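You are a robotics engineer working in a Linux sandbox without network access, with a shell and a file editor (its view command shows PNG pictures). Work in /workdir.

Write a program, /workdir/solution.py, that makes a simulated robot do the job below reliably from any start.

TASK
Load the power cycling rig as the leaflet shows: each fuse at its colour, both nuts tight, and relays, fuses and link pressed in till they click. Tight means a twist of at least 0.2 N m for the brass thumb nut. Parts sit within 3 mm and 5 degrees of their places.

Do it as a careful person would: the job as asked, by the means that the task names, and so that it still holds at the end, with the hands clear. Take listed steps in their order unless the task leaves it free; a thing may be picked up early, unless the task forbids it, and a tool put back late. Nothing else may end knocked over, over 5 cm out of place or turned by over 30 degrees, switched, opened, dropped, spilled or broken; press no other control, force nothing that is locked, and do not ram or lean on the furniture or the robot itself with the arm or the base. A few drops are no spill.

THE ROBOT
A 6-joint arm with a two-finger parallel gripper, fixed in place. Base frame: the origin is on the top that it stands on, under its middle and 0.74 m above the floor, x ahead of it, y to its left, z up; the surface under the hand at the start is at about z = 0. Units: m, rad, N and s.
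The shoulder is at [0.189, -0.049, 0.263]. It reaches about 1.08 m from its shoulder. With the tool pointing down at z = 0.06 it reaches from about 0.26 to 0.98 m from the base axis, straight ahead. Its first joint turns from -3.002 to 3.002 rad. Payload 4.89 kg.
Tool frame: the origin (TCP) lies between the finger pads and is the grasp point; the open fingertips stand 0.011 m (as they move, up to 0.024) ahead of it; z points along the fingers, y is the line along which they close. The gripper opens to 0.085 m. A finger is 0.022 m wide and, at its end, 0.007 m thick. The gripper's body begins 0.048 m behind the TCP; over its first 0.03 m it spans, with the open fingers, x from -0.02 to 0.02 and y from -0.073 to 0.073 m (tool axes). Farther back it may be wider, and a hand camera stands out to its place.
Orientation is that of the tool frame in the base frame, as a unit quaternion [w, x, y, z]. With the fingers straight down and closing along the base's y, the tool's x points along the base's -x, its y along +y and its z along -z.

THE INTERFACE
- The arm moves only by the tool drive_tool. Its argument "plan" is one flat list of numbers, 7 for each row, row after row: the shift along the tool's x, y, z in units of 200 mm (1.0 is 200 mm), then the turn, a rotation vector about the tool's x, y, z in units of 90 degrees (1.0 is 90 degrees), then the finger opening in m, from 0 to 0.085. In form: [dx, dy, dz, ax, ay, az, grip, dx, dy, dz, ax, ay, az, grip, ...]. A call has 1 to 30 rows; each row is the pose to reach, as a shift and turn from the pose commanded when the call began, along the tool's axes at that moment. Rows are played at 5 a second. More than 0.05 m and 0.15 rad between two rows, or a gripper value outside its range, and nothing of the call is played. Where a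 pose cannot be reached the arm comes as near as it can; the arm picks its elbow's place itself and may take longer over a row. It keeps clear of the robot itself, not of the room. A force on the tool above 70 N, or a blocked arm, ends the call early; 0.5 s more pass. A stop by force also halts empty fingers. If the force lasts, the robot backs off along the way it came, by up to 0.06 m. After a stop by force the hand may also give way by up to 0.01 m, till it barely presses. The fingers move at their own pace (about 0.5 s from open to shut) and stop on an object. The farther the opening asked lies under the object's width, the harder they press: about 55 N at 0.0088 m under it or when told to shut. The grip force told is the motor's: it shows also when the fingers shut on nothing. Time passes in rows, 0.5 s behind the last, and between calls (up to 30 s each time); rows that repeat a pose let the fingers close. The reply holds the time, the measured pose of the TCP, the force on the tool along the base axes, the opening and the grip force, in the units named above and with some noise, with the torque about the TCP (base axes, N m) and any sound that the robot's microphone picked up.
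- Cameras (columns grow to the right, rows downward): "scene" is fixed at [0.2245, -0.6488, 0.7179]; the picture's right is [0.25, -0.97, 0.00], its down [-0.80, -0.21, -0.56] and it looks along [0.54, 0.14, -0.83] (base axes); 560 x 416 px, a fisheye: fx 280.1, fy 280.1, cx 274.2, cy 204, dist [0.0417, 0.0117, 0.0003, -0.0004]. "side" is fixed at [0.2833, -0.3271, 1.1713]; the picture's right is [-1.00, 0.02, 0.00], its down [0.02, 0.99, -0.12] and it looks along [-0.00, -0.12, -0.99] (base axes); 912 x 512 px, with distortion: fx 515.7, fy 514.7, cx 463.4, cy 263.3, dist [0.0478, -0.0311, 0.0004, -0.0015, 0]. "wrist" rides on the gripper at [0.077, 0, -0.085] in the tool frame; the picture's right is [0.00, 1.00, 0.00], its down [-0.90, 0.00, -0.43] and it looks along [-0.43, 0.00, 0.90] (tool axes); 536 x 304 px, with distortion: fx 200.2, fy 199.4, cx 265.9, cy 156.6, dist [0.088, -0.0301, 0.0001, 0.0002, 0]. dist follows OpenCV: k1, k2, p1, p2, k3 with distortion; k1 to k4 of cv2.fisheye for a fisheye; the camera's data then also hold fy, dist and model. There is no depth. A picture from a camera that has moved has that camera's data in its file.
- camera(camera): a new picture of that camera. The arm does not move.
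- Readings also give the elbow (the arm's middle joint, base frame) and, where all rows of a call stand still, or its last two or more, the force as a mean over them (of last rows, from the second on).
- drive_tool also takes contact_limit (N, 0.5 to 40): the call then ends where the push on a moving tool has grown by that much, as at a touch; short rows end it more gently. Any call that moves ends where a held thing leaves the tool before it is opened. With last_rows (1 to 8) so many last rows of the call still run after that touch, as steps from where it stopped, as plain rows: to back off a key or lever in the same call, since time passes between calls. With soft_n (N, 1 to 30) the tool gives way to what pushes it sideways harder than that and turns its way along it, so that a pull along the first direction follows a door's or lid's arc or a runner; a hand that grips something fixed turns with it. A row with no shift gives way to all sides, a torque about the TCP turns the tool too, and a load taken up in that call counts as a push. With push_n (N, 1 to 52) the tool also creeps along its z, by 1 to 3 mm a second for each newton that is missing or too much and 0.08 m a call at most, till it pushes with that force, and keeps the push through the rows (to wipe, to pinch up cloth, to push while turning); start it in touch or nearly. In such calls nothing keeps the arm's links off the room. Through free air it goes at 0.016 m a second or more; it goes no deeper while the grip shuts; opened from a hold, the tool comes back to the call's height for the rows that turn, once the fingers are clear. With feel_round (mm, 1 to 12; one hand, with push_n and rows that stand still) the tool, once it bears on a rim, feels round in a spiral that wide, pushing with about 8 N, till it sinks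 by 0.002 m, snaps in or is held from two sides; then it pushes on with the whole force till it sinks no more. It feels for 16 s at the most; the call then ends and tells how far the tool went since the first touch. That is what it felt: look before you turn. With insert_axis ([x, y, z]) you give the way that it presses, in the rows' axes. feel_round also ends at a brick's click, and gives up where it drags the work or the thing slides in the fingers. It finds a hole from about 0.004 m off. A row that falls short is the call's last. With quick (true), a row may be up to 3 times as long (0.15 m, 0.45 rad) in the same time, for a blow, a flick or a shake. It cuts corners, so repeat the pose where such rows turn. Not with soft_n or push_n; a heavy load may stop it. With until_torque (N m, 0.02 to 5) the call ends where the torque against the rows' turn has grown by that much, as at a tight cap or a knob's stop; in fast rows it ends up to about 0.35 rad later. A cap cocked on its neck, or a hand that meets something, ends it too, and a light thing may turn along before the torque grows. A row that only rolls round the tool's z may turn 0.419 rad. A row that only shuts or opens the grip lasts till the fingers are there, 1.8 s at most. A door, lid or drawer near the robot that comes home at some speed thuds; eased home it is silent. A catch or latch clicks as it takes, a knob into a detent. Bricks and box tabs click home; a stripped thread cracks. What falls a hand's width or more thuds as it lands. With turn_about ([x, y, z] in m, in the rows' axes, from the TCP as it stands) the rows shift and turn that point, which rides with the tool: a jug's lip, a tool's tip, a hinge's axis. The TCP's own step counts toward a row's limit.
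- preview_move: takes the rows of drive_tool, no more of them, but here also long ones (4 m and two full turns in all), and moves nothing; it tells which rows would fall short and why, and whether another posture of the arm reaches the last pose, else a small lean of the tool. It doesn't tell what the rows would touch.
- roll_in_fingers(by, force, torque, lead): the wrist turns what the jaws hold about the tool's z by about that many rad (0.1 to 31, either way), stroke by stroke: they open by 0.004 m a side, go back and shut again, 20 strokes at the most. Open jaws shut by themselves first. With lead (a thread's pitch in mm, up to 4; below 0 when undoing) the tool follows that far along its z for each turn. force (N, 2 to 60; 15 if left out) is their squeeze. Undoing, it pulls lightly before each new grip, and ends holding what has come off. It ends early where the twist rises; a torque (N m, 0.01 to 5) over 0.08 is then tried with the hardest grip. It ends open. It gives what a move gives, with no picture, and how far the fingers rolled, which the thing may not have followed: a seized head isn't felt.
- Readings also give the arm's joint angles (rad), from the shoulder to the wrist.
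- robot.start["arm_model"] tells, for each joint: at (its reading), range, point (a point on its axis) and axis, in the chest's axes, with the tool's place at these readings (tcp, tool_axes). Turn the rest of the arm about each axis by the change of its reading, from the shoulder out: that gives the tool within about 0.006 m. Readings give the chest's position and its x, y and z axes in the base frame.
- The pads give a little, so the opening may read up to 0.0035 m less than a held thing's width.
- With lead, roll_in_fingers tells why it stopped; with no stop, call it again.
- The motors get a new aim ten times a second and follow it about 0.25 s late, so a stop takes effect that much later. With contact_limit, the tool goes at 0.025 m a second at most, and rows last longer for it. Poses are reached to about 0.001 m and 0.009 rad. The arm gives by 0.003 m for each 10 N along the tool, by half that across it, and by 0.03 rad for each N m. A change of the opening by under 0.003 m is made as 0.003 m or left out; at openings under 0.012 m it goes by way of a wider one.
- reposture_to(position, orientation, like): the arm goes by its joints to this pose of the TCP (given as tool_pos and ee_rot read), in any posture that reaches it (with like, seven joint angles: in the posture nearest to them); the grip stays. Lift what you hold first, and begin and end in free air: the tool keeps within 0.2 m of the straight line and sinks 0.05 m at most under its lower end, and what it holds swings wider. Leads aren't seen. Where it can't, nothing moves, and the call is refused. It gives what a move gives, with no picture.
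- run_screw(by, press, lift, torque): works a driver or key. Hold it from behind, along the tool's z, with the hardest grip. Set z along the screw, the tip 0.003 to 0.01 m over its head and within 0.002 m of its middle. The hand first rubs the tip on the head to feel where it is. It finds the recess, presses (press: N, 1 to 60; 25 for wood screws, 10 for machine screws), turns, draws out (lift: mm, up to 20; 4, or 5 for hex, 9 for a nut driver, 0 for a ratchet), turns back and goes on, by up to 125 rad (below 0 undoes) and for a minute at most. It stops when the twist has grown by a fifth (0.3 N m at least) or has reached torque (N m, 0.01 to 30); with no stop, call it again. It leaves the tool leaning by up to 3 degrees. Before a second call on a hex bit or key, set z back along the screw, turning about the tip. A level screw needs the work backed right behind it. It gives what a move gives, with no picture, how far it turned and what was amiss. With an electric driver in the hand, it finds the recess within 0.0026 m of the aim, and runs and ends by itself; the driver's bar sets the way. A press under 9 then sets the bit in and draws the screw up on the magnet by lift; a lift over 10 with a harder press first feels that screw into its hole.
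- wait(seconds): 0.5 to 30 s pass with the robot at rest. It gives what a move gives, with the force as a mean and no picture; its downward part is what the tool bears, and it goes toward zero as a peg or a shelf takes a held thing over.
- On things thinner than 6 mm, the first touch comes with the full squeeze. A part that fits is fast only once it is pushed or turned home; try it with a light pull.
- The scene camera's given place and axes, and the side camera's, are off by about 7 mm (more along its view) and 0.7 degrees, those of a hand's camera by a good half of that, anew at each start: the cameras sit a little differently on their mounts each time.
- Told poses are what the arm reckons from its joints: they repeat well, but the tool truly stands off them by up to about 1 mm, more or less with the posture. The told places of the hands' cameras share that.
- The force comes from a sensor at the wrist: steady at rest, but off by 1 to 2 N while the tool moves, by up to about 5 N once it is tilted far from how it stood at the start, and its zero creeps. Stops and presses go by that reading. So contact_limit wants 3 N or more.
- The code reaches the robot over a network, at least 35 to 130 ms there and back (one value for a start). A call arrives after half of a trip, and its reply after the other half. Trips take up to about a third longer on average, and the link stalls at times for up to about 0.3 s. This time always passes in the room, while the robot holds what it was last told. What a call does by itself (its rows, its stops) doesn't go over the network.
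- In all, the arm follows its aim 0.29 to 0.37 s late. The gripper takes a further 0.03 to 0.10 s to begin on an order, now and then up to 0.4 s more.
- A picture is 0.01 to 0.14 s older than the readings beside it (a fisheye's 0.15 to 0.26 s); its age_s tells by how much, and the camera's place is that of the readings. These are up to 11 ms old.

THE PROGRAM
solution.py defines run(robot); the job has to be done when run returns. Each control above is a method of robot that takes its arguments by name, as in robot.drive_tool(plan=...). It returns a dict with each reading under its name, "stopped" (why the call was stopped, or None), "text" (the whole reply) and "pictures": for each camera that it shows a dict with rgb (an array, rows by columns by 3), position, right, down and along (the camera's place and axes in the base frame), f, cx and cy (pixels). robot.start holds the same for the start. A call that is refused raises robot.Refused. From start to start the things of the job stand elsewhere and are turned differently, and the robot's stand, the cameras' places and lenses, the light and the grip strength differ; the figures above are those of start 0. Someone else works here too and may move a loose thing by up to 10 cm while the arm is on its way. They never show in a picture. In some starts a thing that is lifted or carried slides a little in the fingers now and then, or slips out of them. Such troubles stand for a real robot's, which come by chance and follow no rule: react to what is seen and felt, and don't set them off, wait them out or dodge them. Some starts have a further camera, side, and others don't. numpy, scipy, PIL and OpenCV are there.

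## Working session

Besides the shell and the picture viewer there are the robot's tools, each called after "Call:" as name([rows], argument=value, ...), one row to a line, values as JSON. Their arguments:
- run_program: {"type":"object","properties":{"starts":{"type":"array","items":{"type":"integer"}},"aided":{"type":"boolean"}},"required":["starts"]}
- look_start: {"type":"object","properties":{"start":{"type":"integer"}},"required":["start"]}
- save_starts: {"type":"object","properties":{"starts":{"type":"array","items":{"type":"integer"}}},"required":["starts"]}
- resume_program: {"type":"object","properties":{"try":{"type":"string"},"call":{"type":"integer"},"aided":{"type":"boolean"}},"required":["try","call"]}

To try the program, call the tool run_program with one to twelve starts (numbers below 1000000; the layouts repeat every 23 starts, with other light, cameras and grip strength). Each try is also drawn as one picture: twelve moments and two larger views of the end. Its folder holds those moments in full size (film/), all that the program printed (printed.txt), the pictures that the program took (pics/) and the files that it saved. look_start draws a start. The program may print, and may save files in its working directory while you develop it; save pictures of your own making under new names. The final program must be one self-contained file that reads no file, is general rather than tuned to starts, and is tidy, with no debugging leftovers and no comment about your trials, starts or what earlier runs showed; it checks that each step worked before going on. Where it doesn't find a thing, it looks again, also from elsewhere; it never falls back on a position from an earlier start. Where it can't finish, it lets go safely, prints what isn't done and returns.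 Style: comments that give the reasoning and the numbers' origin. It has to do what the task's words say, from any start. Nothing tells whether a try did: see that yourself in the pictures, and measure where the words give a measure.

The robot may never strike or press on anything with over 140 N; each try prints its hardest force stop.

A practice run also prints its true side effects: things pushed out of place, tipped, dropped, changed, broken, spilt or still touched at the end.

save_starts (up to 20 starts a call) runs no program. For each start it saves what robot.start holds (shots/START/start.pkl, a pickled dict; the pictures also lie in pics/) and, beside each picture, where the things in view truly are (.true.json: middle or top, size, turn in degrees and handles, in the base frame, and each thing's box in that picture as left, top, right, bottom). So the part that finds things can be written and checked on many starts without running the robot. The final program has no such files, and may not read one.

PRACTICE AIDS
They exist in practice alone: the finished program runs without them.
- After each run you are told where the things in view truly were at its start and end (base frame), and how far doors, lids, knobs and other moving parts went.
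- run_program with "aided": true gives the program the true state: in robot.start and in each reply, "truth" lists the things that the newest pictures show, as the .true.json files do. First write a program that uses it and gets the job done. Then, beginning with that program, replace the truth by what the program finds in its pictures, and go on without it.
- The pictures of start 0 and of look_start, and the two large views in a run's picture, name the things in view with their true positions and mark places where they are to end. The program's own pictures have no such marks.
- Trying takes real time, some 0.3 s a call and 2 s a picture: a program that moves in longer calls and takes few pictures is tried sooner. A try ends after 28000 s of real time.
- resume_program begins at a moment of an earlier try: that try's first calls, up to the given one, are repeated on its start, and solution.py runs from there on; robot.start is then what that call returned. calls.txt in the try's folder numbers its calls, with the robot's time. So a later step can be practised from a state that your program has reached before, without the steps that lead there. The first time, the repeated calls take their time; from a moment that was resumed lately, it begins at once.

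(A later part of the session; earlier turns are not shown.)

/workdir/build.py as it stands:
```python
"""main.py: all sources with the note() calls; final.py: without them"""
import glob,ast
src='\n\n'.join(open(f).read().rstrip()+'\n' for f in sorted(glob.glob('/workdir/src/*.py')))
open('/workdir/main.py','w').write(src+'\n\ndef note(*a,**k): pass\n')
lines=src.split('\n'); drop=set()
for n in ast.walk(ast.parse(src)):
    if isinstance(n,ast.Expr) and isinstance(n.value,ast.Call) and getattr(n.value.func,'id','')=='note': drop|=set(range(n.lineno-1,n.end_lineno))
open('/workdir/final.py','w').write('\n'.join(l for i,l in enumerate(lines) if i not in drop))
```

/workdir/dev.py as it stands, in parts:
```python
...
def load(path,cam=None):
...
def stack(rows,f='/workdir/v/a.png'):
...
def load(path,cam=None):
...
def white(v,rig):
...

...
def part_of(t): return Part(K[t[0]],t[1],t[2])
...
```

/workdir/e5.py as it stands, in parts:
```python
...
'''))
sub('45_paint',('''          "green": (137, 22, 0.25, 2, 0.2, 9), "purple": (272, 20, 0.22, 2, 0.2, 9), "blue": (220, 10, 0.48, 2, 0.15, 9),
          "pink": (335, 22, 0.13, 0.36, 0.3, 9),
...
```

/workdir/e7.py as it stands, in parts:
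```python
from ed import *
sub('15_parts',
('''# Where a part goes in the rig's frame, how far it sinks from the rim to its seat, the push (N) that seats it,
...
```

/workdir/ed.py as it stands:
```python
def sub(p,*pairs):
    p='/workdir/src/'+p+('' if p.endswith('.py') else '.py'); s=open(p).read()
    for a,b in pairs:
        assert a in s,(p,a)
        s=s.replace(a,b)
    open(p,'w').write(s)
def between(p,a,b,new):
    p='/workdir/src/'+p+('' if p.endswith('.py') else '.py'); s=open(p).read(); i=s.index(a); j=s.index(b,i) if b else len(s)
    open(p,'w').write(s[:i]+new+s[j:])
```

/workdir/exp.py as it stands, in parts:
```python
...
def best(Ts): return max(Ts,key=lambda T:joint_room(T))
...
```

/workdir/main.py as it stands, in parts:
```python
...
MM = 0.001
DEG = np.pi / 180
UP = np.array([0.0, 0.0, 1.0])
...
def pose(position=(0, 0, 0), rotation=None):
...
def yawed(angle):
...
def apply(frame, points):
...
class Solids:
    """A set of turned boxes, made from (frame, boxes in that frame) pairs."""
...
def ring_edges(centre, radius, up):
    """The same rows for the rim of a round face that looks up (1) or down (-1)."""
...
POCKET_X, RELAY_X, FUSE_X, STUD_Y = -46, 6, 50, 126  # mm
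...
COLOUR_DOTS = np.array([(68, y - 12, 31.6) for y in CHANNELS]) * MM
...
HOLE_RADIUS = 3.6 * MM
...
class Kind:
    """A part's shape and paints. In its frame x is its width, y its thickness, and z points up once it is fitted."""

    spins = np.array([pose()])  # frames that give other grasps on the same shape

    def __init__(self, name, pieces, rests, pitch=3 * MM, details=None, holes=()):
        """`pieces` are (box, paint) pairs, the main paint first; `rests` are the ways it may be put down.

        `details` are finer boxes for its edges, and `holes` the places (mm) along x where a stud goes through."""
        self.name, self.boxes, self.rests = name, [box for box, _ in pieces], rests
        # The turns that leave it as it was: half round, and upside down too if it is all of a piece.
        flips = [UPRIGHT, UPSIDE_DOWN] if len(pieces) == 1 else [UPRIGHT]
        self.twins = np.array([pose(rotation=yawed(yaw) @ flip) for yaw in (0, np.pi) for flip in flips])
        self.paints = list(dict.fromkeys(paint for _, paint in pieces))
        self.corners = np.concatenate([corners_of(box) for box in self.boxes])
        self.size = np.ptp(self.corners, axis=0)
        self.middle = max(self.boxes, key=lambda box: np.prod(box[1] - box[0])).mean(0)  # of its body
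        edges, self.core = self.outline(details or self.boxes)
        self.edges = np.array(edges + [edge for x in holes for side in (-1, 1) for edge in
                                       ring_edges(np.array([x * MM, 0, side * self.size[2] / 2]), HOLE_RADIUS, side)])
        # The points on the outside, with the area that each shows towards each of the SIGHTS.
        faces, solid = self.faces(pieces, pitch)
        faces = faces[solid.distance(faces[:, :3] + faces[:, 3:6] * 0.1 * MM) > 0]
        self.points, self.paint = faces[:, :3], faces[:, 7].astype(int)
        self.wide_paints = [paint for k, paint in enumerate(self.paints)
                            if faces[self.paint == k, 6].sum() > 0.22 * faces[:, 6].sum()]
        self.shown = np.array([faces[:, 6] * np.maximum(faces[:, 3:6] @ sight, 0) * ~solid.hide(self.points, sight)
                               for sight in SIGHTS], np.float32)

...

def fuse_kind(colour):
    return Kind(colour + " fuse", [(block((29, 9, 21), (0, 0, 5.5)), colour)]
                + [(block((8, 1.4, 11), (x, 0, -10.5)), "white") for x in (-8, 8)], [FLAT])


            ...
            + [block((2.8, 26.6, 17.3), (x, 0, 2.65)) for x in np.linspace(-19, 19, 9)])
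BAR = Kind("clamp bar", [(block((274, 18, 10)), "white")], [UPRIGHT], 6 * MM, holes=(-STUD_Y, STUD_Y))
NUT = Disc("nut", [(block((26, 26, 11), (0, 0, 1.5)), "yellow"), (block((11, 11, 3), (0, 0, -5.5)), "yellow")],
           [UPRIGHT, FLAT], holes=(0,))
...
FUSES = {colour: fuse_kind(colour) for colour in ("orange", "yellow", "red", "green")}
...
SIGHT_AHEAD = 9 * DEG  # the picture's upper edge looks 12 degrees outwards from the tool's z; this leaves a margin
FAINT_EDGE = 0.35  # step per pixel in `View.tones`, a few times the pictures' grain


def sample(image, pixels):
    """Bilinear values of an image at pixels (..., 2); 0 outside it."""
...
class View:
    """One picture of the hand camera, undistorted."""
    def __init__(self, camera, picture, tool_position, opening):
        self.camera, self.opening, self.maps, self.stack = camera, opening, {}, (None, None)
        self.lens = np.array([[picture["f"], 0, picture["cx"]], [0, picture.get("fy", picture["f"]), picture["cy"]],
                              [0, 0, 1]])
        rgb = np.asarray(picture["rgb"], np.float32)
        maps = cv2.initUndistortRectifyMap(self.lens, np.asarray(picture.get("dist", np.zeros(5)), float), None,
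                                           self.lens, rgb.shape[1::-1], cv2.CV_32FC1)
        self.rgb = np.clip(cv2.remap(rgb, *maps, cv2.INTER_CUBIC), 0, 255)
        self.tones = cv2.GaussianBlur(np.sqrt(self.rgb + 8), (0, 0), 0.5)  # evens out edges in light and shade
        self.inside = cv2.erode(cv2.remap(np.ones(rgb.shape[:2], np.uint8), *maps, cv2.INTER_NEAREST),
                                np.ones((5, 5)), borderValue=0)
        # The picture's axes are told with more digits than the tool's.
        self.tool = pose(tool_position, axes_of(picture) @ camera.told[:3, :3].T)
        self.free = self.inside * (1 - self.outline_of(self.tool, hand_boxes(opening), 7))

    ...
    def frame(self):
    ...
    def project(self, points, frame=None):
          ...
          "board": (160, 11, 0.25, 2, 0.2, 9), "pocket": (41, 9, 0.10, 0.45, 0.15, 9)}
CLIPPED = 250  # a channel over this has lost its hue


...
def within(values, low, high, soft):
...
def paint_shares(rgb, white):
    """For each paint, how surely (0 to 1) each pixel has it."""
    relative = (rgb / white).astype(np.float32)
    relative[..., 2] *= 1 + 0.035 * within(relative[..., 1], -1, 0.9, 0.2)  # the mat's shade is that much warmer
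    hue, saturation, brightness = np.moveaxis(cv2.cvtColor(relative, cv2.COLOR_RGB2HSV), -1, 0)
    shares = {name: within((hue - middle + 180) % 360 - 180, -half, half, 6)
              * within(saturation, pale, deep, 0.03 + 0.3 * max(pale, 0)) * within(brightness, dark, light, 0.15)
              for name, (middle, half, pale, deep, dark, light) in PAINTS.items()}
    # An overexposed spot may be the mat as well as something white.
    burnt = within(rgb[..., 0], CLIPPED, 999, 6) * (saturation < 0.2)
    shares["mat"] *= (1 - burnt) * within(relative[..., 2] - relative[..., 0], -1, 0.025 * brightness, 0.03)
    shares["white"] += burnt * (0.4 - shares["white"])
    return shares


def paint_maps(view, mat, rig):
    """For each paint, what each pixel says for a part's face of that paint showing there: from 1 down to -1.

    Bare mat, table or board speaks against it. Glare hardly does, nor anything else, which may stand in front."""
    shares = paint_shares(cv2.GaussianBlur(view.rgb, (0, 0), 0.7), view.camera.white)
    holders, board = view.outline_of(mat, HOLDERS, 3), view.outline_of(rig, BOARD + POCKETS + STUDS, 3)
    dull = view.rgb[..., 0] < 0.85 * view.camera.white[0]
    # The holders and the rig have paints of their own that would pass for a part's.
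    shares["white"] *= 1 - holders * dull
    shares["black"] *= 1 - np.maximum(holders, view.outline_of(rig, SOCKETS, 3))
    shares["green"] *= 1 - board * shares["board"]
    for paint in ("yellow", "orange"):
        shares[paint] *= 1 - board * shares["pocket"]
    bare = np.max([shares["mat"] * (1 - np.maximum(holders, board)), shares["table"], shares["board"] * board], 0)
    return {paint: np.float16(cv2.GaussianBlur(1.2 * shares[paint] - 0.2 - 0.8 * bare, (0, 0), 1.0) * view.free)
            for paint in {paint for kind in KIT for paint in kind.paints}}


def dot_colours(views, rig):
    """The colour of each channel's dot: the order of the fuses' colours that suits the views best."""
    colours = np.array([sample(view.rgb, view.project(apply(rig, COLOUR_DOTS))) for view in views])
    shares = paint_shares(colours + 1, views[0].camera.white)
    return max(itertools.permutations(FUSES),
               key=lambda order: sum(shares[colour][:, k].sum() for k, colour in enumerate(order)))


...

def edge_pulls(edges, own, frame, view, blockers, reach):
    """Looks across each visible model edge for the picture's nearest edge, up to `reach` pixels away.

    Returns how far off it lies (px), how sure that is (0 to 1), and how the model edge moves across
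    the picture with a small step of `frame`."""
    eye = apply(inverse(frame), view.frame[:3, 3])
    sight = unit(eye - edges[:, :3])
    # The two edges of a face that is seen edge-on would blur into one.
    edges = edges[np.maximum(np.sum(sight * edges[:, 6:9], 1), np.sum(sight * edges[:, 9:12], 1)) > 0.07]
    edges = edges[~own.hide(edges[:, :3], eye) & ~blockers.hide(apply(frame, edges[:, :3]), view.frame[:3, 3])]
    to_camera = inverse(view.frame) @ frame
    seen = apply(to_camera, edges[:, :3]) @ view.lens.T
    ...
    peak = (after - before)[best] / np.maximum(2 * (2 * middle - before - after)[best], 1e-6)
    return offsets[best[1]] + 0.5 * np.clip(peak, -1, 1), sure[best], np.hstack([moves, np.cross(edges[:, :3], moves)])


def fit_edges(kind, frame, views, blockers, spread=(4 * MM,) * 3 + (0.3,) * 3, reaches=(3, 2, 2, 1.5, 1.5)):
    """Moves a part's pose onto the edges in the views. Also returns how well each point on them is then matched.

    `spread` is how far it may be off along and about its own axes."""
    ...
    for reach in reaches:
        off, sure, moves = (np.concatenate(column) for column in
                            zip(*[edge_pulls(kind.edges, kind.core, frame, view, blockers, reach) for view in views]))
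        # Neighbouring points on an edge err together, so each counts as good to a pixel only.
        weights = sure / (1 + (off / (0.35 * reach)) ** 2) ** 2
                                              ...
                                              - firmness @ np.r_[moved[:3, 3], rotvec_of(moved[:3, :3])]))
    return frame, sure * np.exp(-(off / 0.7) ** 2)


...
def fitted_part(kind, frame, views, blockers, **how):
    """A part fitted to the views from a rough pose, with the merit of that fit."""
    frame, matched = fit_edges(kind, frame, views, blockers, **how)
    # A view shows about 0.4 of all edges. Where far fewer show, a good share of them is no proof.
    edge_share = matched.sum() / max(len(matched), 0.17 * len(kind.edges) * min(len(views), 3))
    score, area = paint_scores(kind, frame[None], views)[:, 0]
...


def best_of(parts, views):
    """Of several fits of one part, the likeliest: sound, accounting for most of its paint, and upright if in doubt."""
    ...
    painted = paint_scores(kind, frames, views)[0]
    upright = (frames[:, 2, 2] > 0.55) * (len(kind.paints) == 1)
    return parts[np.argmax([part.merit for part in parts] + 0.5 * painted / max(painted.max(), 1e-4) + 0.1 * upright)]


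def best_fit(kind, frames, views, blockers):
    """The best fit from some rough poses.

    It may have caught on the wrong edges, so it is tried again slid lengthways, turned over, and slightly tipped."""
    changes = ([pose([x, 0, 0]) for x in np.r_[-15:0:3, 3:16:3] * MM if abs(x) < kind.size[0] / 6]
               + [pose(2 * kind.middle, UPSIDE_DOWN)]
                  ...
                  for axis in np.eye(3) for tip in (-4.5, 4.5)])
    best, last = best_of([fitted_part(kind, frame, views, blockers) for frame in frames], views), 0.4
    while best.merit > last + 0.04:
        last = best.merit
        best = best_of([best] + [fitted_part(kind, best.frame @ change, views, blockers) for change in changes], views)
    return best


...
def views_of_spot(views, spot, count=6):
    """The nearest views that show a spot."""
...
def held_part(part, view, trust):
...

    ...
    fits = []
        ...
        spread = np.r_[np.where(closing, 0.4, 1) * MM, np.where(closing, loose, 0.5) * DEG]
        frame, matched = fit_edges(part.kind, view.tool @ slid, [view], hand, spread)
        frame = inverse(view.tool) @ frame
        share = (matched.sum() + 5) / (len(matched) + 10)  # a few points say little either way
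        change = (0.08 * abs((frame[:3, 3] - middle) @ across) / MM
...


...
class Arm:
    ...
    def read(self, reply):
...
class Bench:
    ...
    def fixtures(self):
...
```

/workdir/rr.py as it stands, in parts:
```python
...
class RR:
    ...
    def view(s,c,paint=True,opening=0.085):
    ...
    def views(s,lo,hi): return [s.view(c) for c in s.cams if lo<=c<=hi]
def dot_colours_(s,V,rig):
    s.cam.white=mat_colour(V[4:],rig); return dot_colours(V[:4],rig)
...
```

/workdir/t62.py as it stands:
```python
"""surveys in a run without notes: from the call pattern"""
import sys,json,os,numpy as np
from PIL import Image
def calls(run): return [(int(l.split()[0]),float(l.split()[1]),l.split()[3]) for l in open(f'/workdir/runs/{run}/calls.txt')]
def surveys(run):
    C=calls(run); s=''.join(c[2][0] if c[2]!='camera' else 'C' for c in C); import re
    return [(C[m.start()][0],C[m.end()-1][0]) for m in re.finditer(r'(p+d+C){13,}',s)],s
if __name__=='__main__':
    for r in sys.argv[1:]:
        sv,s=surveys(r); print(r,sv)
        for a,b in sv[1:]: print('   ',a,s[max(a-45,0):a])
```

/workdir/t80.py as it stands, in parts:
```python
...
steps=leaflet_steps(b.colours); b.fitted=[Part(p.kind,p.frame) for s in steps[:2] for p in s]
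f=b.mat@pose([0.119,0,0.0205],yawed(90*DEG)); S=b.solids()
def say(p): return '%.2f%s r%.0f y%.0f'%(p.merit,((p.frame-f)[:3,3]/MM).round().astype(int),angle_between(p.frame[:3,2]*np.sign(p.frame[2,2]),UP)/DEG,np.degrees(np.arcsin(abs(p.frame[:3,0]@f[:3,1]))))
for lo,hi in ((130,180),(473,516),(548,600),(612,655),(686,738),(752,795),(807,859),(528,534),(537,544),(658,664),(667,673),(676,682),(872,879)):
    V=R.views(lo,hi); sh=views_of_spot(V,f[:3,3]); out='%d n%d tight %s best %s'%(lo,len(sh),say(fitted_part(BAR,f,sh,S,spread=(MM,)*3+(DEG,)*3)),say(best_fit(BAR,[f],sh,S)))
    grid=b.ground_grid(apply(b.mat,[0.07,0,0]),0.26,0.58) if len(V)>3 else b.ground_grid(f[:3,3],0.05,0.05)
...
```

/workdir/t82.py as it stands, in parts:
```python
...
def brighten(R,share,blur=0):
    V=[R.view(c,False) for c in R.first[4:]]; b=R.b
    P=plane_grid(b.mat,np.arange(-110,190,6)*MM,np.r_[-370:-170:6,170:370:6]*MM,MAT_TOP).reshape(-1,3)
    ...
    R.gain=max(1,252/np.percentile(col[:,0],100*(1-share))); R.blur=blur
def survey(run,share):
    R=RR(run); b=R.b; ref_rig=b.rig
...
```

Call:
save_starts(starts=[139,1151,1174,1197,1220,1243,1266,1289,1312,1335,1358,1381,1404,1427,1450,1473,1496,1519,1542,1565])

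```text
shots/139: start.pkl, pics/000_scene.true.json, pics/000_wrist.true.json, pics/000_side.true.json
shots/1151: start.pkl, pics/000_scene.true.json, pics/000_wrist.true.json, pics/000_side.true.json
shots/1174: start.pkl, pics/000_scene.true.json, pics/000_wrist.true.json, pics/000_side.true.json
shots/1197: start.pkl, pics/000_scene.true.json, pics/000_wrist.true.json, pics/000_side.true.json
shots/1220: start.pkl, pics/000_scene.true.json, pics/000_wrist.true.json, pics/000_side.true.json
shots/1243: start.pkl, pics/000_scene.true.json, pics/000_wrist.true.json, pics/000_side.true.json
shots/1266: start.pkl, pics/000_scene.true.json, pics/000_wrist.true.json, pics/000_side.true.json
shots/1289: start.pkl, pics/000_scene.true.json, pics/000_wrist.true.json, pics/000_side.true.json
shots/1312: start.pkl, pics/000_scene.true.json, pics/000_wrist.true.json, pics/000_side.true.json
shots/1335: start.pkl, pics/000_scene.true.json, pics/000_wrist.true.json, pics/000_side.true.json
shots/1358: start.pkl, pics/000_scene.true.json, pics/000_wrist.true.json, pics/000_side.true.json
shots/1381: start.pkl, pics/000_scene.true.json, pics/000_wrist.true.json, pics/000_side.true.json
shots/1404: start.pkl, pics/000_scene.true.json, pics/000_wrist.true.json, pics/000_side.true.json
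shots/1427: start.pkl, pics/000_scene.true.json, pics/000_wrist.true.json, pics/000_side.true.json
shots/1450: start.pkl, pics/000_scene.true.json, pics/000_wrist.true.json, pics/000_side.true.json
shots/1473: start.pkl, pics/000_scene.true.json, pics/000_wrist.true.json, pics/000_side.true.json
shots/1496: start.pkl, pics/000_scene.true.json, pics/000_wrist.true.json, pics/000_side.true.json
shots/1519: start.pkl, pics/000_scene.true.json, pics/000_wrist.true.json, pics/000_side.true.json
start 1542: the simulator could not run this start; take another
shots/1565: start.pkl, pics/000_scene.true.json, pics/000_wrist.true.json, pics/000_side.true.json
```

```bash
cd /workdir && cat > t83.py <<'EOF'
from dev import *
from PIL import Image
rows=[[]]
for s in sorted(int(d) for d in os.listdir('shots') if int(d)%23==1):
    im=np.array(Image.open(f'shots/{s}/pics/000_wrist.png').convert('RGB')); top=im[:170]
    print(s,'mean %.0f'%im.mean(),'p50/80/95',np.percentile(top[...,0],[50,80,95]),'clipped %.2f'%(top[...,0]>250).mean())
    if len(rows[-1])==7: rows.append([])
    t=cv2.resize(im,(214,122),interpolation=cv2.INTER_AREA); cv2.putText(t,str(s),(5,20),0,0.6,(255,0,0),2); rows[-1].append(t)
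stack(rows)
EOF
python3 t83.py
```

```text
1 mean 156 p50/80/95 [146. 214. 228.] clipped 0.00
139 mean 204 p50/80/95 [205. 255. 255.] clipped 0.37
1151 mean 138 p50/80/95 [137. 207. 220.] clipped 0.00
1174 mean 162 p50/80/95 [167. 174. 225.] clipped 0.00
1197 mean 147 p50/80/95 [141. 188. 219.] clipped 0.00
1220 mean 185 p50/80/95 [194. 250. 255.] clipped 0.20
1243 mean 133 p50/80/95 [126. 204. 220.] clipped 0.00
1266 mean 184 p50/80/95 [175. 239. 255.] clipped 0.14
1289 mean 144 p50/80/95 [133. 171. 206.] clipped 0.00
1312 mean 152 p50/80/95 [136. 207. 221.] clipped 0.00
1335 mean 137 p50/80/95 [140. 173. 183.] clipped 0.00
1358 mean 137 p50/80/95 [135. 204. 217.] clipped 0.00
1381 mean 167 p50/80/95 [165. 222. 252.] clipped 0.07
1404 mean 154 p50/80/95 [155. 232. 244.] clipped 0.00
1427 mean 159 p50/80/95 [150. 213. 229.] clipped 0.00
1450 mean 166 p50/80/95 [150. 221. 235.] clipped 0.00
1473 mean 152 p50/80/95 [138. 194. 214.] clipped 0.00
1496 mean 152 p50/80/95 [165. 230. 242.] clipped 0.01
1519 mean 161 p50/80/95 [160. 175. 207.] clipped 0.01
1565 mean 135 p50/80/95 [120. 142. 186.] clipped 0.00
```

View /workdir/v/a.png

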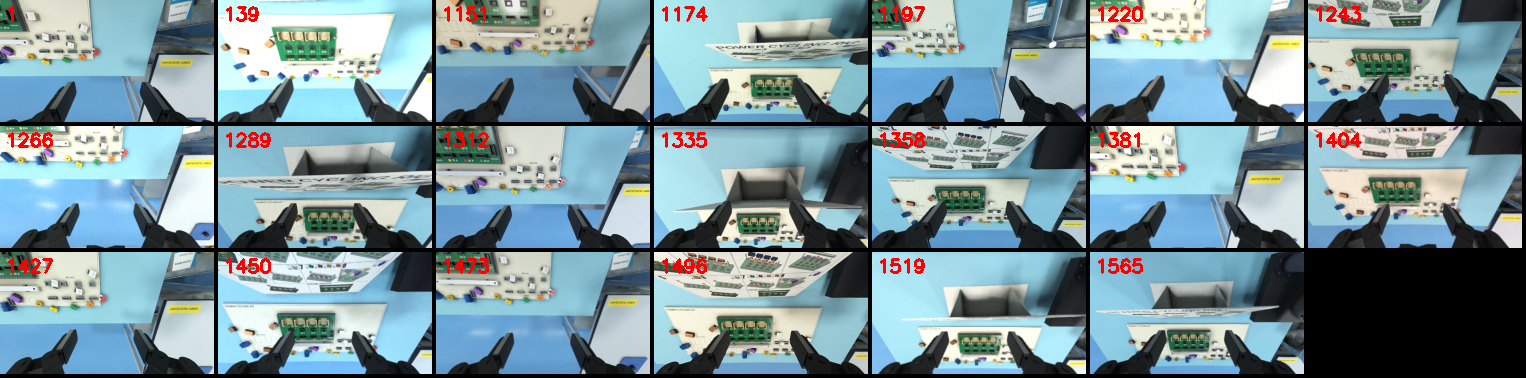

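```bash
cd /workdir && cat > t84.py <<'EOF'
from rr import *
for run in ['033_start139','033_start147','033_start150','033_start155','033_start157','033_start145','024_start89']:
    R=RR(run); b=R.b; V=[R.view(c) for c in R.first]
    c=np.array([sample(v.rgb,v.project(apply(b.rig,COLOUR_DOTS))) for v in V[:4]]); out=run[4:]+' dots '+str(np.median(c,0).astype(int).tolist())
    f=f'v/sv_ref_{run}.pkl'
    for p in [part_of(t) for t in pickle.load(open(f,'rb'))] if os.path.exists(f) else []:
        if p.kind in(FUSES['orange'],FUSES['yellow'],FUSES['red']):
            W=views_of_spot(V,p.frame[:3,3]); top=apply(p.frame,np.array([0,0,0.0055]))+UP*0.0045
            out+='\n      %s'%p.kind.name+str(np.median([sample(v.rgb,v.project(top+np.array([[0.004,0,0],[-0.004,0,0],[0,0.004,0],[0,-0.004,0]]))) for v in W],(0,1)).astype(int))+' as '+' '.join('%s %.2f'%(k[0],fitted_part(FUSES[k],p.frame,W,Solids(b.fixtures())).merit) for k in('red','orange','yellow'))
    print(out)
EOF
export OMP_NUM_THREADS=1 OPENBLAS_NUM_THREADS=1; python3 t84.py
```

```text
start139 dots [[254, 181, 74], [254, 253, 74], [243, 95, 91], [71, 150, 95]]
      red fuse[223  76  76] as r 0.96 o 0.59 y 0.59
      yellow fuse[254 247  97] as r 0.46 o 0.46 y 0.86
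      orange fuse[252 173  98] as r 0.54 o 0.81 y 0.63
start147 dots [[253, 149, 55], [250, 226, 56], [227, 85, 78], [77, 158, 101]]
      yellow fuse[240 231  87] as r 0.72 o 0.72 y 1.13
      red fuse[228 107 100] as r 1.11 o 0.66 y 0.66
      orange fuse[253 159  63] as r 0.61 o 1.04 y 0.62
start150 dots [[228, 135, 54], [227, 203, 55], [196, 72, 68], [63, 126, 82]]
      red fuse[166  64  65] as r 1.13 o 0.73 y 0.73
      orange fuse[227 133  43] as r 0.61 o 1.10 y 0.61
      yellow fuse[219 200  74] as r 0.66 o 0.66 y 1.05
start155 dots [[248, 150, 57], [252, 226, 61], [233, 87, 79], [80, 153, 94]]
      red fuse[201  93  89] as r 1.13 o 0.71 y 0.70
      yellow fuse[230 211  84] as r 0.66 o 0.66 y 1.00
      orange fuse[250 160  65] as r 0.53 o 0.98 y 0.54
start157 dots [[244, 148, 57], [241, 217, 53], [214, 77, 70], [58, 121, 71]]
      orange fuse[239 135  47] as r 0.61 o 1.10 y 0.61
      red fuse[198  70  67] as r 1.03 o 0.61 y 0.61
      yellow fuse[212 193  78] as r 0.53 o 0.53 y 0.92
start145 dots [[216, 130, 50], [218, 198, 50], [192, 73, 68], [64, 135, 80]]
      orange fuse[207 127  76] as r 0.73 o 1.17 y 0.72
      red fuse[178  71  62] as r 1.14 o 0.61 y 0.61
      yellow fuse[183 170  63] as r 0.67 o 0.67 y 1.07
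start89 dots [[187, 114, 53], [192, 175, 53], [165, 58, 61], [50, 119, 77]]
```

```bash
cd /workdir && cat > e8.py <<'EOF'
from ed import *
sub('45_paint',
('''CLIPPED = 250  # a channel over this has lost its hue
''',''),
('''    # An overexposed spot may be the mat as well as something white.
    burnt = within(rgb[..., 0], CLIPPED, 999, 6) * (saturation < 0.2)
''','''    # Where red is clipped, orange drifts towards yellow, and a pale spot may be the mat as well as something white.
    clipped = within(rgb[..., 0], CLIPPED, 999, 6)
    shares["orange"] = np.maximum(shares["orange"], shares["yellow"] * clipped * within(hue, 0, 44, 6))
    burnt = clipped * (saturation < 0.2)
'''))
between('45_paint','def dot_colours',None,'''def dot_colours(views, rig):
    """The colour of each channel's dot, by its rank in greenness; that holds in any light."""
    red, green, _ = np.array([sample(view.rgb, view.project(apply(rig, COLOUR_DOTS))) for view in views]).T
    ranks = np.nanmedian(np.where(red > 0, (green - red) / (green + red + 1), np.nan), 1).argsort().argsort()
    return [("red", "orange", "yellow", "green")[rank] for rank in ranks]
''')
sub('30_view',
('''FAINT_EDGE = 0.35  # step per pixel in `View.tones`, a few times the pictures' grain
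''','''FAINT_EDGE = 0.35  # step per pixel in `View.tones`, a few times the pictures' grain
CLIPPED = 250  # a channel over this has lost its detail
'''),
('''        self.inside = cv2.erode(''','''        self.burnt = cv2.erode(np.float32((self.rgb[..., 0] > CLIPPED) & (self.rgb.min(-1) > 200)), np.ones((3, 3)))
        self.inside = cv2.erode('''))
sub('50_fit',
('''    Returns how far off it lies (px), how sure that is (0 to 1), and how the model edge moves across
    the picture with a small step of `frame`."""''','''    Returns how far off it lies (px), how sure that is (0 to 1), how the model edge moves across the picture
    with a small step of `frame`, and whether the picture is burnt out there."""'''),
('''    return offsets[best[1]] + 0.5 * np.clip(peak, -1, 1), sure[best], np.hstack([moves, np.cross(edges[:, :3], moves)])
''','''    return (offsets[best[1]] + 0.5 * np.clip(peak, -1, 1), sure[best],
            np.hstack([moves, np.cross(edges[:, :3], moves)]), sample(view.burnt, pixels))
'''),
('''Also returns how well each point on them is then matched.
''','''Also returns how many points on them then match, of how many.
'''),
('''        off, sure, moves = (np.concatenate(column) for column in
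                            zip(*[edge_pulls(kind.edges, kind.core, frame, view, blockers, reach) for view in views]))
''','''        pulls = [edge_pulls(kind.edges, kind.core, frame, view, blockers, reach) for view in views]
        off, sure, moves, burnt = (np.concatenate(column) for column in zip(*pulls))
'''),
('''    return frame, sure * np.exp(-(off / 0.7) ** 2)
''','''    # No edge can show where the picture is burnt out, so it counts for little that none does.
    return frame, sure @ np.exp(-(off / 0.7) ** 2), np.sum(1 - BLIND * burnt)
'''),
('''    frame, matched = fit_edges(kind, frame, views, blockers, **how)''','''    frame, matched, count = fit_edges(kind, frame, views, blockers, **how)'''),
('matched.sum() / max(len(matched), 0.17','matched / max(count, 0.17'),
('frame, matched = fit_edges(part.kind, view.tool','frame, matched, count = fit_edges(part.kind, view.tool'),
('(matched.sum() + 5) / (len(matched) + 10)','(matched + 5) / (count + 10)'),
('def edge_pulls(','BLIND = 0.7\n\n\ndef edge_pulls('))
sub('15_parts',
('''        self.edges = np.array(edges + [edge for x in holes for side in (-1, 1) for edge in
                                       ring_edges(np.array([x * MM, 0, side * self.size[2] / 2]), HOLE_RADIUS, side)])
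''','''        rims = [edge for x in holes for side in (-1, 1)
                for edge in ring_edges(np.array([x * MM, 0, side * self.size[2] / 2]), HOLE_RADIUS, side)]
        # A long part's holes count several times: they fix it lengthways, and show dark in any light.
        self.edges = np.array(edges + rims * int(np.ceil(self.size.max() / 0.07)))
'''))
EOF
python3 e8.py && python3 build.py && sed -i 's/^f=b.mat@pose(\[0.119,0,0.0205\],yawed(90\*DEG)); S=b.solids()/f0=b.mat@pose([0.119,0,0.0205],yawed(90*DEG)); f1=b.mat@pose([0.121,0.005,0.0205],yawed(88.5*DEG)); S=b.solids()/; s/^    V=R.views(lo,hi); sh=/    f=f0 if lo<200 else f1; V=R.views(lo,hi); sh=/; s/say(best_fit(BAR,\[f\],sh,S))/say(best_fit(BAR,[f0],sh,S))/; s/(658,664),(667,673),(676,682),//' t80.py && export OMP_NUM_THREADS=1 OPENBLAS_NUM_THREADS=1 && time python3 t80.py
```

```text
130 n6 tight 0.68[0 0 0] r2 y0 best 0.69[-1  0  0] r3 y0 | search 0.61[5 0 3] r80 y0 ; 0.56[  5 -27   2] r80 y0 ; 0.55[  1 -11   6] r12 y0
473 n6 tight 0.70[ 0  0 -1] r1 y0 best 0.69[0 0 0] r2 y0 | search 0.68[0 2 5] r29 y0 ; 0.63[ 0 -9  5] r26 y0 ; 0.63[ 2 -1  3] r26 y0
548 n6 tight 0.72[0 0 0] r1 y0 best 0.37[-2 -6  0] r1 y1 | search 0.64[5 0 3] r83 y0 ; 0.63[ 5 -7  3] r83 y0 ; 0.62[  4 -58   2] r83 y0
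612 n6 tight 0.69[0 0 0] r1 y0 best 0.69[0 0 0] r2 y0 | search 0.67[ 0 -6  5] r29 y0 ; 0.64[ 0 -6  5] r29 y0 ; 0.64[5 0 4] r84 y0
686 n6 tight 0.67[0 0 0] r2 y0 best 0.37[-1 -5 -1] r0 y1 | search 0.61[ 0 -5  5] r28 y0 ; 0.59[  0 -36   6] r10 y0 ; 0.58[ 5 -8  3] r83 y0
752 n6 tight 0.65[0 0 0] r2 y0 best 0.43[-2 -6  0] r1 y1 | search 0.64[ -63 -377  -16] r9 y89 ; 0.62[4 0 4] r85 y0 ; 0.58[ 4 -7  4] r83 y0
807 n6 tight 0.70[ 0  0 -1] r2 y0 best 0.38[-2 -6  0] r1 y1 | search 0.69[5 0 3] r82 y0 ; 0.67[6 0 3] r82 y0 ; 0.61[  4 -54   3] r82 y0
528 n3 tight 0.70[ 0  0 -1] r1 y0 best 0.35[-2 -4  0] r1 y1 | search 0.58[  0 -13   4] r81 y0 ; 0.58[  0 -13   4] r81 y0 ; 0.57[ 0 -8  4] r81 y0
537 n3 tight 0.66[ 0  0 -1] r1 y0 best 0.34[-2 -5  1] r1 y2 | search 0.41[ 0 -5  5] r11 y0 ; 0.36[ -35 -235   -3] r2 y2 ; 0.36[ 0 -5  6] r1 y0
872 n3 tight 0.68[0 0 0] r1 y0 best 0.40[-2 -5  0] r1 y1 | search 0.60[0 0 2] r8 y0 ; 0.60[ 0 -9  4] r88 y0 ; 0.56[1 0 5] r4 y0
real	4m4.705s
user	4m4.703s
sys	0m0.512s
```

```bash
cd /workdir && cat > e9.py <<'EOF'
from ed import *
sub('50_fit',
('''def best_fit(kind, frames, views, blockers):
''','''def levelled(frame):
    """Level poses with the heading of the given one, and beside and below it by an edge's reach in the pictures."""
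    level = pose(frame[:3, 3], yawed(np.arctan2(frame[1, 0], frame[0, 0])))
    return [level @ pose([0, y * MM, z * MM]) for y in (-4, 0, 4) for z in (0, -4)]


def best_fit(kind, frames, views, blockers):
'''),
('''    It may have caught on the wrong edges, so it is tried again slid lengthways, turned over, and slightly tipped."""''',
 '''    It may have caught on the wrong edges, so it is tried again slid lengthways, turned over, and slightly tipped.
    The bar is also tried level, since in bright light its outline hardly tells how it is rolled."""'''),
('views), 0.4\n','views), 0.3\n'),
('''        last = best.merit
        best = best_of([best] + [fitted_part(kind, best.frame @ change, views, blockers) for change in changes], views)
''','''        last, frames = best.merit, [best.frame @ change for change in changes] + levelled(best.frame) * (kind is BAR)
        best = best_of([best] + [fitted_part(kind, frame, views, blockers) for frame in frames], views)
'''))
EOF
python3 e9.py && python3 build.py && export OMP_NUM_THREADS=1 OPENBLAS_NUM_THREADS=1 && time python3 t80.py
```

```text
130 n6 tight 0.68[0 0 0] r2 y0 best 0.69[0 0 0] r3 y0 | search 0.69[-1  0  0] r3 y0 ; 0.65[ -1 -55   0] r4 y0 ; 0.53[  1 -12   6] r8 y0
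473 n6 tight 0.70[ 0  0 -1] r1 y0 best 0.70[0 0 0] r2 y0 | search 0.68[0 2 5] r29 y0 ; 0.63[ 0 -9  5] r26 y0 ; 0.63[ 2 -1  3] r26 y0
548 n6 tight 0.72[0 0 0] r1 y0 best 0.70[-1 -6  0] r3 y0 | search 0.64[5 0 3] r83 y0 ; 0.63[ 5 -7  3] r83 y0 ; 0.62[  4 -58   2] r83 y0
612 n6 tight 0.69[0 0 0] r1 y0 best 0.69[0 0 0] r2 y0 | search 0.75[-239 -214  -17] r16 y2 ; 0.67[ 0  0 -1] r2 y0 ; 0.67[ 0 -6  5] r29 y0
686 n6 tight 0.67[0 0 0] r2 y0 best 0.67[-1  1  0] r3 y0 | search 0.62[-109  366  -17] r3 y88 ; 0.61[ 0 -5  5] r28 y0 ; 0.59[  0 -36   6] r10 y0
752 n6 tight 0.65[0 0 0] r2 y0 best 0.63[-1 -7  1] r3 y0 | search 0.66[ 0 -1 -1] r1 y0 ; 0.65[0 1 0] r2 y0 ; 0.64[ -63 -377  -16] r9 y89
807 n6 tight 0.70[ 0  0 -1] r2 y0 best 0.70[0 0 0] r3 y0 | search 0.69[5 0 3] r82 y0 ; 0.67[6 0 3] r82 y0 ; 0.61[  4 -54   3] r82 y0
528 n3 tight 0.70[ 0  0 -1] r1 y0 best 0.39[ 2 -4  0] r2 y1 | search 0.70[ 0  0 -1] r1 y0 ; 0.70[ 0  0 -1] r1 y0 ; 0.60[ 0 -7 -1] r1 y0
537 n3 tight 0.66[ 0  0 -1] r1 y0 best 0.51[-1 -2  2] r16 y0 | search 0.53[-1 -7  4] r32 y0 ; 0.52[1 1 5] r23 y0 ; 0.50[ 0 -3  5] r29 y0
872 n3 tight 0.68[0 0 0] r1 y0 best 0.57[ 0 -7  0] r2 y0 | search 0.67[0 0 0] r1 y0 ; 0.63[ 0 -8 -1] r1 y0 ; 0.56[1 0 5] r4 y0
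real	6m14.904s
user	6m14.994s
sys	0m0.400s
```

```bash
cd /workdir && cat > t85.py <<'EOF'
from rr import *
for run,lo,hi,f in (('033_start139',548,600,pose([0.121,0.005,0.0205],yawed(88.5*DEG))),('033_start139',528,534,pose([0.121,0.005,0.0205],yawed(88.5*DEG))),('033_start145',7,50,pose([0.119,0,0.0205],yawed(90*DEG)))):
    R=RR(run); b=R.b; f=b.mat@f; S=Solids(b.fixtures()); V=views_of_spot(R.views(lo,hi),f[:3,3]); p=fitted_part(BAR,f,V,S); print(run,p.merit)
    ring=(np.abs(np.abs(BAR.edges[:,0])-0.126)<0.004)&(np.abs(BAR.edges[:,1])<0.004)
    for v in V:
        off,sure,mv,burnt=edge_pulls(BAR.edges[ring],BAR.core,p.frame,v,S,1.5); o2,s2,_,b2=edge_pulls(BAR.edges[~ring],BAR.core,p.frame,v,S,1.5)
        top=apply(p.frame,np.array([[-0.126,0,0.005],[0.126,0,0.005]]))
        print('  ',v.call,'ring n %d |off| %.2f match %.2f'%(len(off),np.abs(off).mean() if len(off) else 0,np.mean(sure*np.exp(-(off/0.7)**2)) if len(off) else 0),'rest n %d match %.2f burnt %.2f'%(len(o2),np.mean(s2*np.exp(-(o2/0.7)**2)),b2.mean()),'hole rgb',sample(v.rgb,v.project(top)).round().astype(int).tolist(),'black',sample(v.maps['black'].astype(np.float32),v.project(top)).round(2))
EOF
export OMP_NUM_THREADS=1 OPENBLAS_NUM_THREADS=1 && python3 t85.py
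```

```text
033_start139 0.7196262177211026
   548 ring n 168 |off| 0.65 match 0.51 rest n 423 match 0.62 burnt 0.18 hole rgb [[101, 104, 91], [127, 132, 125]] black [-0.06 -0.2 ]
   591 ring n 168 |off| 0.70 match 0.44 rest n 432 match 0.39 burnt 0.29 hole rgb [[124, 129, 118], [78, 84, 80]] black [-0.2  -0.16]
   554 ring n 84 |off| 0.62 match 0.49 rest n 265 match 0.70 burnt 0.02 hole rgb [[89, 93, 81], [0, 0, 0]] black [-0.05  0.  ]
   551 ring n 168 |off| 0.60 match 0.51 rest n 423 match 0.44 burnt 0.32 hole rgb [[119, 127, 123], [115, 119, 106]] black [-0.2 -0.2]
   594 ring n 84 |off| 0.82 match 0.41 rest n 232 match 0.45 burnt 0.11 hole rgb [[0, 0, 0], [69, 75, 71]] black [0.   0.23]
   569 ring n 84 |off| 0.41 match 0.68 rest n 308 match 0.59 burnt 0.15 hole rgb [[45, 50, 47], [111, 115, 101]] black [ 0.   -0.19]
033_start139 0.7015004137630924
   528 ring n 168 |off| 0.47 match 0.69 rest n 423 match 0.56 burnt 0.08 hole rgb [[93, 96, 83], [93, 98, 94]] black [ 0.41 -0.08]
   531 ring n 168 |off| 0.70 match 0.47 rest n 424 match 0.54 burnt 0.21 hole rgb [[99, 105, 97], [82, 86, 79]] black [-0.17  0.31]
   534 ring n 168 |off| 0.43 match 0.64 rest n 422 match 0.25 burnt 0.50 hole rgb [[129, 134, 134], [71, 74, 66]] black [-0.2  0.8]
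033_start145 1.1053911755589267
   26 ring n 0 |off| 0.00 match 0.00 rest n 261 match 0.82 burnt 0.00 hole rgb [[64, 69, 67], [38, 38, 37]] black [0. 0.]
   41 ring n 168 |off| 0.21 match 0.88 rest n 432 match 0.76 burnt 0.00 hole rgb [[88, 89, 79], [59, 60, 54]] black [0.46 0.96]
   44 ring n 168 |off| 0.16 match 0.93 rest n 432 match 0.82 burnt 0.00 hole rgb [[74, 77, 71], [86, 88, 74]] black [0.75 0.58]
   7 ring n 168 |off| 0.28 match 0.81 rest n 432 match 0.82 burnt 0.00 hole rgb [[69, 73, 65], [61, 63, 58]] black [0.81 0.57]
   10 ring n 168 |off| 0.19 match 0.88 rest n 432 match 0.79 burnt 0.00 hole rgb [[43, 47, 43], [66, 67, 61]] black [0.42 0.9 ]
   13 ring n 84 |off| 0.25 match 0.83 rest n 266 match 0.79 burnt 0.00 hole rgb [[65, 67, 59], [0, 0, 0]] black [0.8 0. ]
```

```bash
cd /workdir && cat > e10.py <<'EOF'
from ed import *
sub('15_parts',
('''        # A long part's holes count several times: they fix it lengthways, and show dark in any light.
        self.edges = np.array(edges + rims * int(np.ceil(self.size.max() / 0.07)))
''','''        self.edges = np.array(edges + rims * self.hole_weight)
'''),
('''    spins = np.array([pose()])  # frames that give other grasps on the same shape
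''','''    spins = np.array([pose()])  # frames that give other grasps on the same shape
    hole_weight = 1
'''),
('''def fuse_kind(colour):''','''class Bar(Kind):
    """A long white part. In bright light little else shows of it than its two dark holes, so they count for much."""

    hole_weight = 4

    def faces(self, pieces, pitch):
        rows, solid = super().faces(pieces, pitch)
        self.paints.append("hole")
        holes = [(x * MM, 0, side * self.size[2] / 2, 0, 0, side, self.size[0] * self.size[1] / 10, 1)
                 for x in (-STUD_Y, STUD_Y) for side in (-1, 1)]
        return np.vstack([rows, holes]), solid


def fuse_kind(colour):'''),
('BAR = Kind("clamp bar"','BAR = Bar("clamp bar"'))
sub('45_paint',
('''    holders, board = view.outline_of''','''    grey = view.tones.mean(-1)
    shares["hole"] = within(cv2.GaussianBlur(grey, (0, 0), 4) - grey, 1.5, 99, 2)  # darker than all round it
    holders, board = view.outline_of'''))
sub('50_fit',('(len(kind.paints) == 1)','(kind in (BAR, NUT))'))
EOF
python3 e10.py && python3 build.py && export OMP_NUM_THREADS=1 OPENBLAS_NUM_THREADS=1 && time python3 t80.py
```

```text
130 n6 tight 0.72[0 0 0] r2 y0 best 0.73[0 0 0] r3 y0 | search 0.73[0 0 0] r3 y0 ; 0.70[0 1 0] r2 y0 ; 0.65[5 0 3] r79 y0
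473 n6 tight 0.73[ 0  0 -1] r1 y0 best 0.68[-1  1  0] r2 y0 | search 0.71[0 0 0] r3 y0 ; 0.69[ 0  0 -1] r1 y0 ; 0.68[-1  1  0] r3 y0
548 n6 tight 0.75[0 0 0] r1 y0 best 0.76[0 0 0] r2 y0 | search 0.77[0 0 0] r2 y0 ; 0.76[0 0 0] r2 y0 ; 0.75[0 0 0] r2 y0
612 n6 tight 0.72[0 0 0] r1 y0 best 0.72[0 0 0] r2 y0 | search 0.73[ 0  0 -1] r2 y0 ; 0.73[ 0  0 -1] r2 y0 ; 0.71[ 0  0 -1] r2 y0
686 n6 tight 0.70[0 0 0] r2 y0 best 0.71[-1  0  0] r3 y0 | search 0.71[-1  0  0] r3 y0 ; 0.69[0 0 0] r0 y0 ; 0.56[1 0 8] r66 y2
752 n6 tight 0.68[0 0 0] r2 y0 best 0.68[-1  0  0] r3 y0 | search 0.73[0 1 0] r4 y0 ; 0.68[0 0 0] r2 y0 ; 0.68[0 0 0] r3 y0
807 n6 tight 0.73[ 0  0 -1] r2 y0 best 0.74[0 0 0] r2 y0 | search 0.75[0 1 0] r3 y0 ; 0.72[5 0 3] r82 y0 ; 0.71[6 0 3] r82 y0
528 n3 tight 0.74[ 0  0 -1] r1 y0 best 0.32[-2 -4  0] r1 y1 | search 0.74[ 0  0 -1] r1 y0 ; 0.74[ 0  0 -1] r1 y0 ; 0.74[ 0  0 -1] r1 y0
537 n3 tight 0.70[ 0  0 -1] r1 y0 best 0.32[-2 -5  1] r1 y2 | search 0.70[0 0 0] r2 y0 ; 0.69[0 0 0] r2 y0 ; 0.69[0 0 0] r2 y0
872 n3 tight 0.72[0 0 0] r1 y0 best 0.72[0 0 0] r5 y0 | search 0.73[0 0 0] r5 y0 ; 0.70[0 0 0] r1 y0 ; 0.34[21  2 -2] r5 y10
real	6m57.736s
user	6m57.738s
sys	0m0.500s
```

```bash
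cd /workdir && cp src/50_fit.py v/50_fit_levelled.py && cat > e11.py <<'EOF'
from ed import *
between('50_fit','def levelled(','def best_fit(','')
sub('50_fit',
('''slightly tipped.
    The bar is also tried level, since in bright light its outline hardly tells how it is rolled."""''','''slightly tipped."""'''),
('views), 0.3\n','views), 0.4\n'),
('''        last, frames = best.merit, [best.frame @ change for change in changes] + levelled(best.frame) * (kind is BAR)
        best = best_of([best] + [fitted_part(kind, frame, views, blockers) for frame in frames], views)
''','''        last = best.merit
        best = best_of([best] + [fitted_part(kind, best.frame @ change, views, blockers) for change in changes], views)
'''))
EOF
python3 e11.py && python3 build.py && export OMP_NUM_THREADS=1 OPENBLAS_NUM_THREADS=1 && time python3 t80.py | cut -d'|' -f2
```

```text
 search 0.65[5 0 3] r79 y0 ; 0.62[5 0 3] r78 y0 ; 0.56[4 0 3] r68 y0
 search 0.69[5 0 2] r79 y0 ; 0.62[1 0 4] r5 y1 ; 0.61[1 0 3] r5 y1
 search 0.72[5 0 3] r83 y0 ; 0.71[5 0 3] r82 y0 ; 0.69[6 0 3] r84 y0
 search 0.66[5 0 4] r84 y0 ; 0.65[ 4 -6 -2] r76 y0 ; 0.65[5 0 4] r84 y0
 search 0.65[5 0 3] r83 y0 ; 0.60[5 0 3] r83 y0 ; 0.56[1 0 8] r66 y2
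 search 0.64[4 1 4] r85 y0 ; 0.63[ 5 -1  3] r77 y0 ; 0.61[ -63 -377  -16] r14 y89
 search 0.72[5 0 3] r82 y0 ; 0.71[6 0 3] r82 y0 ; 0.69[6 0 3] r82 y0
 search 0.74[ 0  0 -1] r1 y0 ; 0.74[ 0  0 -1] r1 y0 ; 0.57[1 1 2] r3 y1
 search 0.69[0 0 0] r2 y0 ; 0.69[0 0 0] r2 y0 ; 0.64[1 0 0] r15 y0
 search 0.73[0 0 0] r5 y0 ; 0.70[0 0 0] r1 y0 ; 0.34[21  2 -2] r5 y10
real	4m19.497s
user	4m19.529s
sys	0m0.520s
```

```bash
cd /workdir && sed 's/views), 0.3$/views), 0.4/' v/50_fit_levelled.py > src/50_fit.py && python3 build.py && python3 - <<'EOF'
s=open('/workdir/t82.py').read()
a=s.index("    V=[R.view(c,False) for c in R.first[4:]]"); b=s.index("def survey")
s=s[:a]+"""    V=[R.view(c,False) for c in R.first[:4]]
    R.gain=max(1,share/np.median([sample(v.rgb,v.project(apply(R.b.rig,COLOUR_DOTS)))[0,1] for v in V])); R.blur=blur
"""+s[b:]
open('/workdir/t82.py','w').write(s)
EOF
export OMP_NUM_THREADS=1 OPENBLAS_NUM_THREADS=1; nohup sh -c "python3 t80.py | cut -d'|' -f2 > o2.txt; python3 t82.py new 185 $(cat sub.txt) > o1.txt" > /dev/null 2>&1 &
sleep 575; cat o2.txt o1.txt
```

```text
 search 0.73[0 0 0] r3 y0 ; 0.70[0 1 0] r2 y0 ; 0.65[5 0 3] r79 y0
 search 0.71[0 0 0] r3 y0 ; 0.69[ 0  0 -1] r1 y0 ; 0.68[-1  1  0] r3 y0
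 search 0.77[0 0 0] r2 y0 ; 0.76[0 0 0] r2 y0 ; 0.75[0 0 0] r2 y0
 search 0.73[ 0  0 -1] r2 y0 ; 0.73[ 0  0 -1] r2 y0 ; 0.71[ 0  0 -1] r2 y0
 search 0.71[-1  0  0] r3 y0 ; 0.69[0 0 0] r0 y0 ; 0.56[1 0 8] r66 y2
 search 0.73[0 1 0] r4 y0 ; 0.68[0 0 0] r2 y0 ; 0.68[0 0 0] r3 y0
 search 0.75[0 1 0] r3 y0 ; 0.72[5 0 3] r82 y0 ; 0.71[6 0 3] r82 y0
 search 0.74[ 0  0 -1] r1 y0 ; 0.74[ 0  0 -1] r1 y0 ; 0.74[ 0  0 -1] r1 y0
 search 0.70[0 0 0] r2 y0 ; 0.69[0 0 0] r2 y0 ; 0.69[0 0 0] r2 y0
 search 0.73[0 0 0] r5 y0 ; 0.70[0 0 0] r1 y0 ; 0.34[21  2 -2] r5 y10
COLOURS ['orange', 'yellow', 'red', 'green']
139 g1.02 n19 rig0.0 bar 0.71 relays 0.82 0.70 0.67 | heat sink d5 a10 | no relay | clamp bar d8 a0
COLOURS ['orange', 'yellow', 'red', 'green']
140 g1.30 n18 rig0.0 bar 0.82 relays 0.67 0.64 | relay d3 a35 | no relay | no relay | heat sink d5 a8
```

```bash
cd /workdir && sleep 560; cat o1.txt
```

```text
COLOURS ['orange', 'yellow', 'red', 'green']
139 g1.02 n19 rig0.0 bar 0.71 relays 0.82 0.70 0.67 | heat sink d5 a10 | no relay | clamp bar d8 a0
COLOURS ['orange', 'yellow', 'red', 'green']
140 g1.30 n18 rig0.0 bar 0.82 relays 0.67 0.64 | relay d3 a35 | no relay | no relay | heat sink d5 a8
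COLOURS ['orange', 'yellow', 'red', 'green']
143 g1.45 n16 rig0.0 bar  relays 0.76 | no clamp bar | no relay | no relay | no relay
COLOURS ['orange', 'yellow', 'red', 'green']
145 g1.42 n16 rig0.0 bar 0.84 relays  | no relay | no relay | no relay | no relay
COLOURS ['orange', 'yellow', 'red', 'green']
147 g1.24 n17 rig0.0 bar 0.76 relays 0.62 | heat sink d2 a99 | no clamp bar | no relay | relay d6 a40 | no relay | no relay | GHOST clamp bar 0.76
COLOURS ['orange', 'yellow', 'red', 'green']
148 g1.24 n17 rig0.0 bar 0.82 relays 0.70 | no relay | no relay | no relay
COLOURS ['orange', 'yellow', 'red', 'green']
150 g1.36 n19 rig0.0 bar 0.79 relays 0.72 0.71 0.71 | heat sink d3 a0 | no relay
COLOURS ['orange', 'yellow', 'red', 'green']
152 g1.46 n17 rig0.0 bar 0.74 relays 0.71 | heat sink d1 a85 | no relay | no relay | no relay
COLOURS ['orange', 'yellow', 'red', 'green']
153 g1.40 n15 rig0.0 bar  relays  | no relay | no clamp bar | no relay | no relay | no relay
COLOURS ['orange', 'yellow', 'red', 'green']
155 g1.23 n17 rig0.0 bar 0.76 relays 0.74 | no relay | no relay
```

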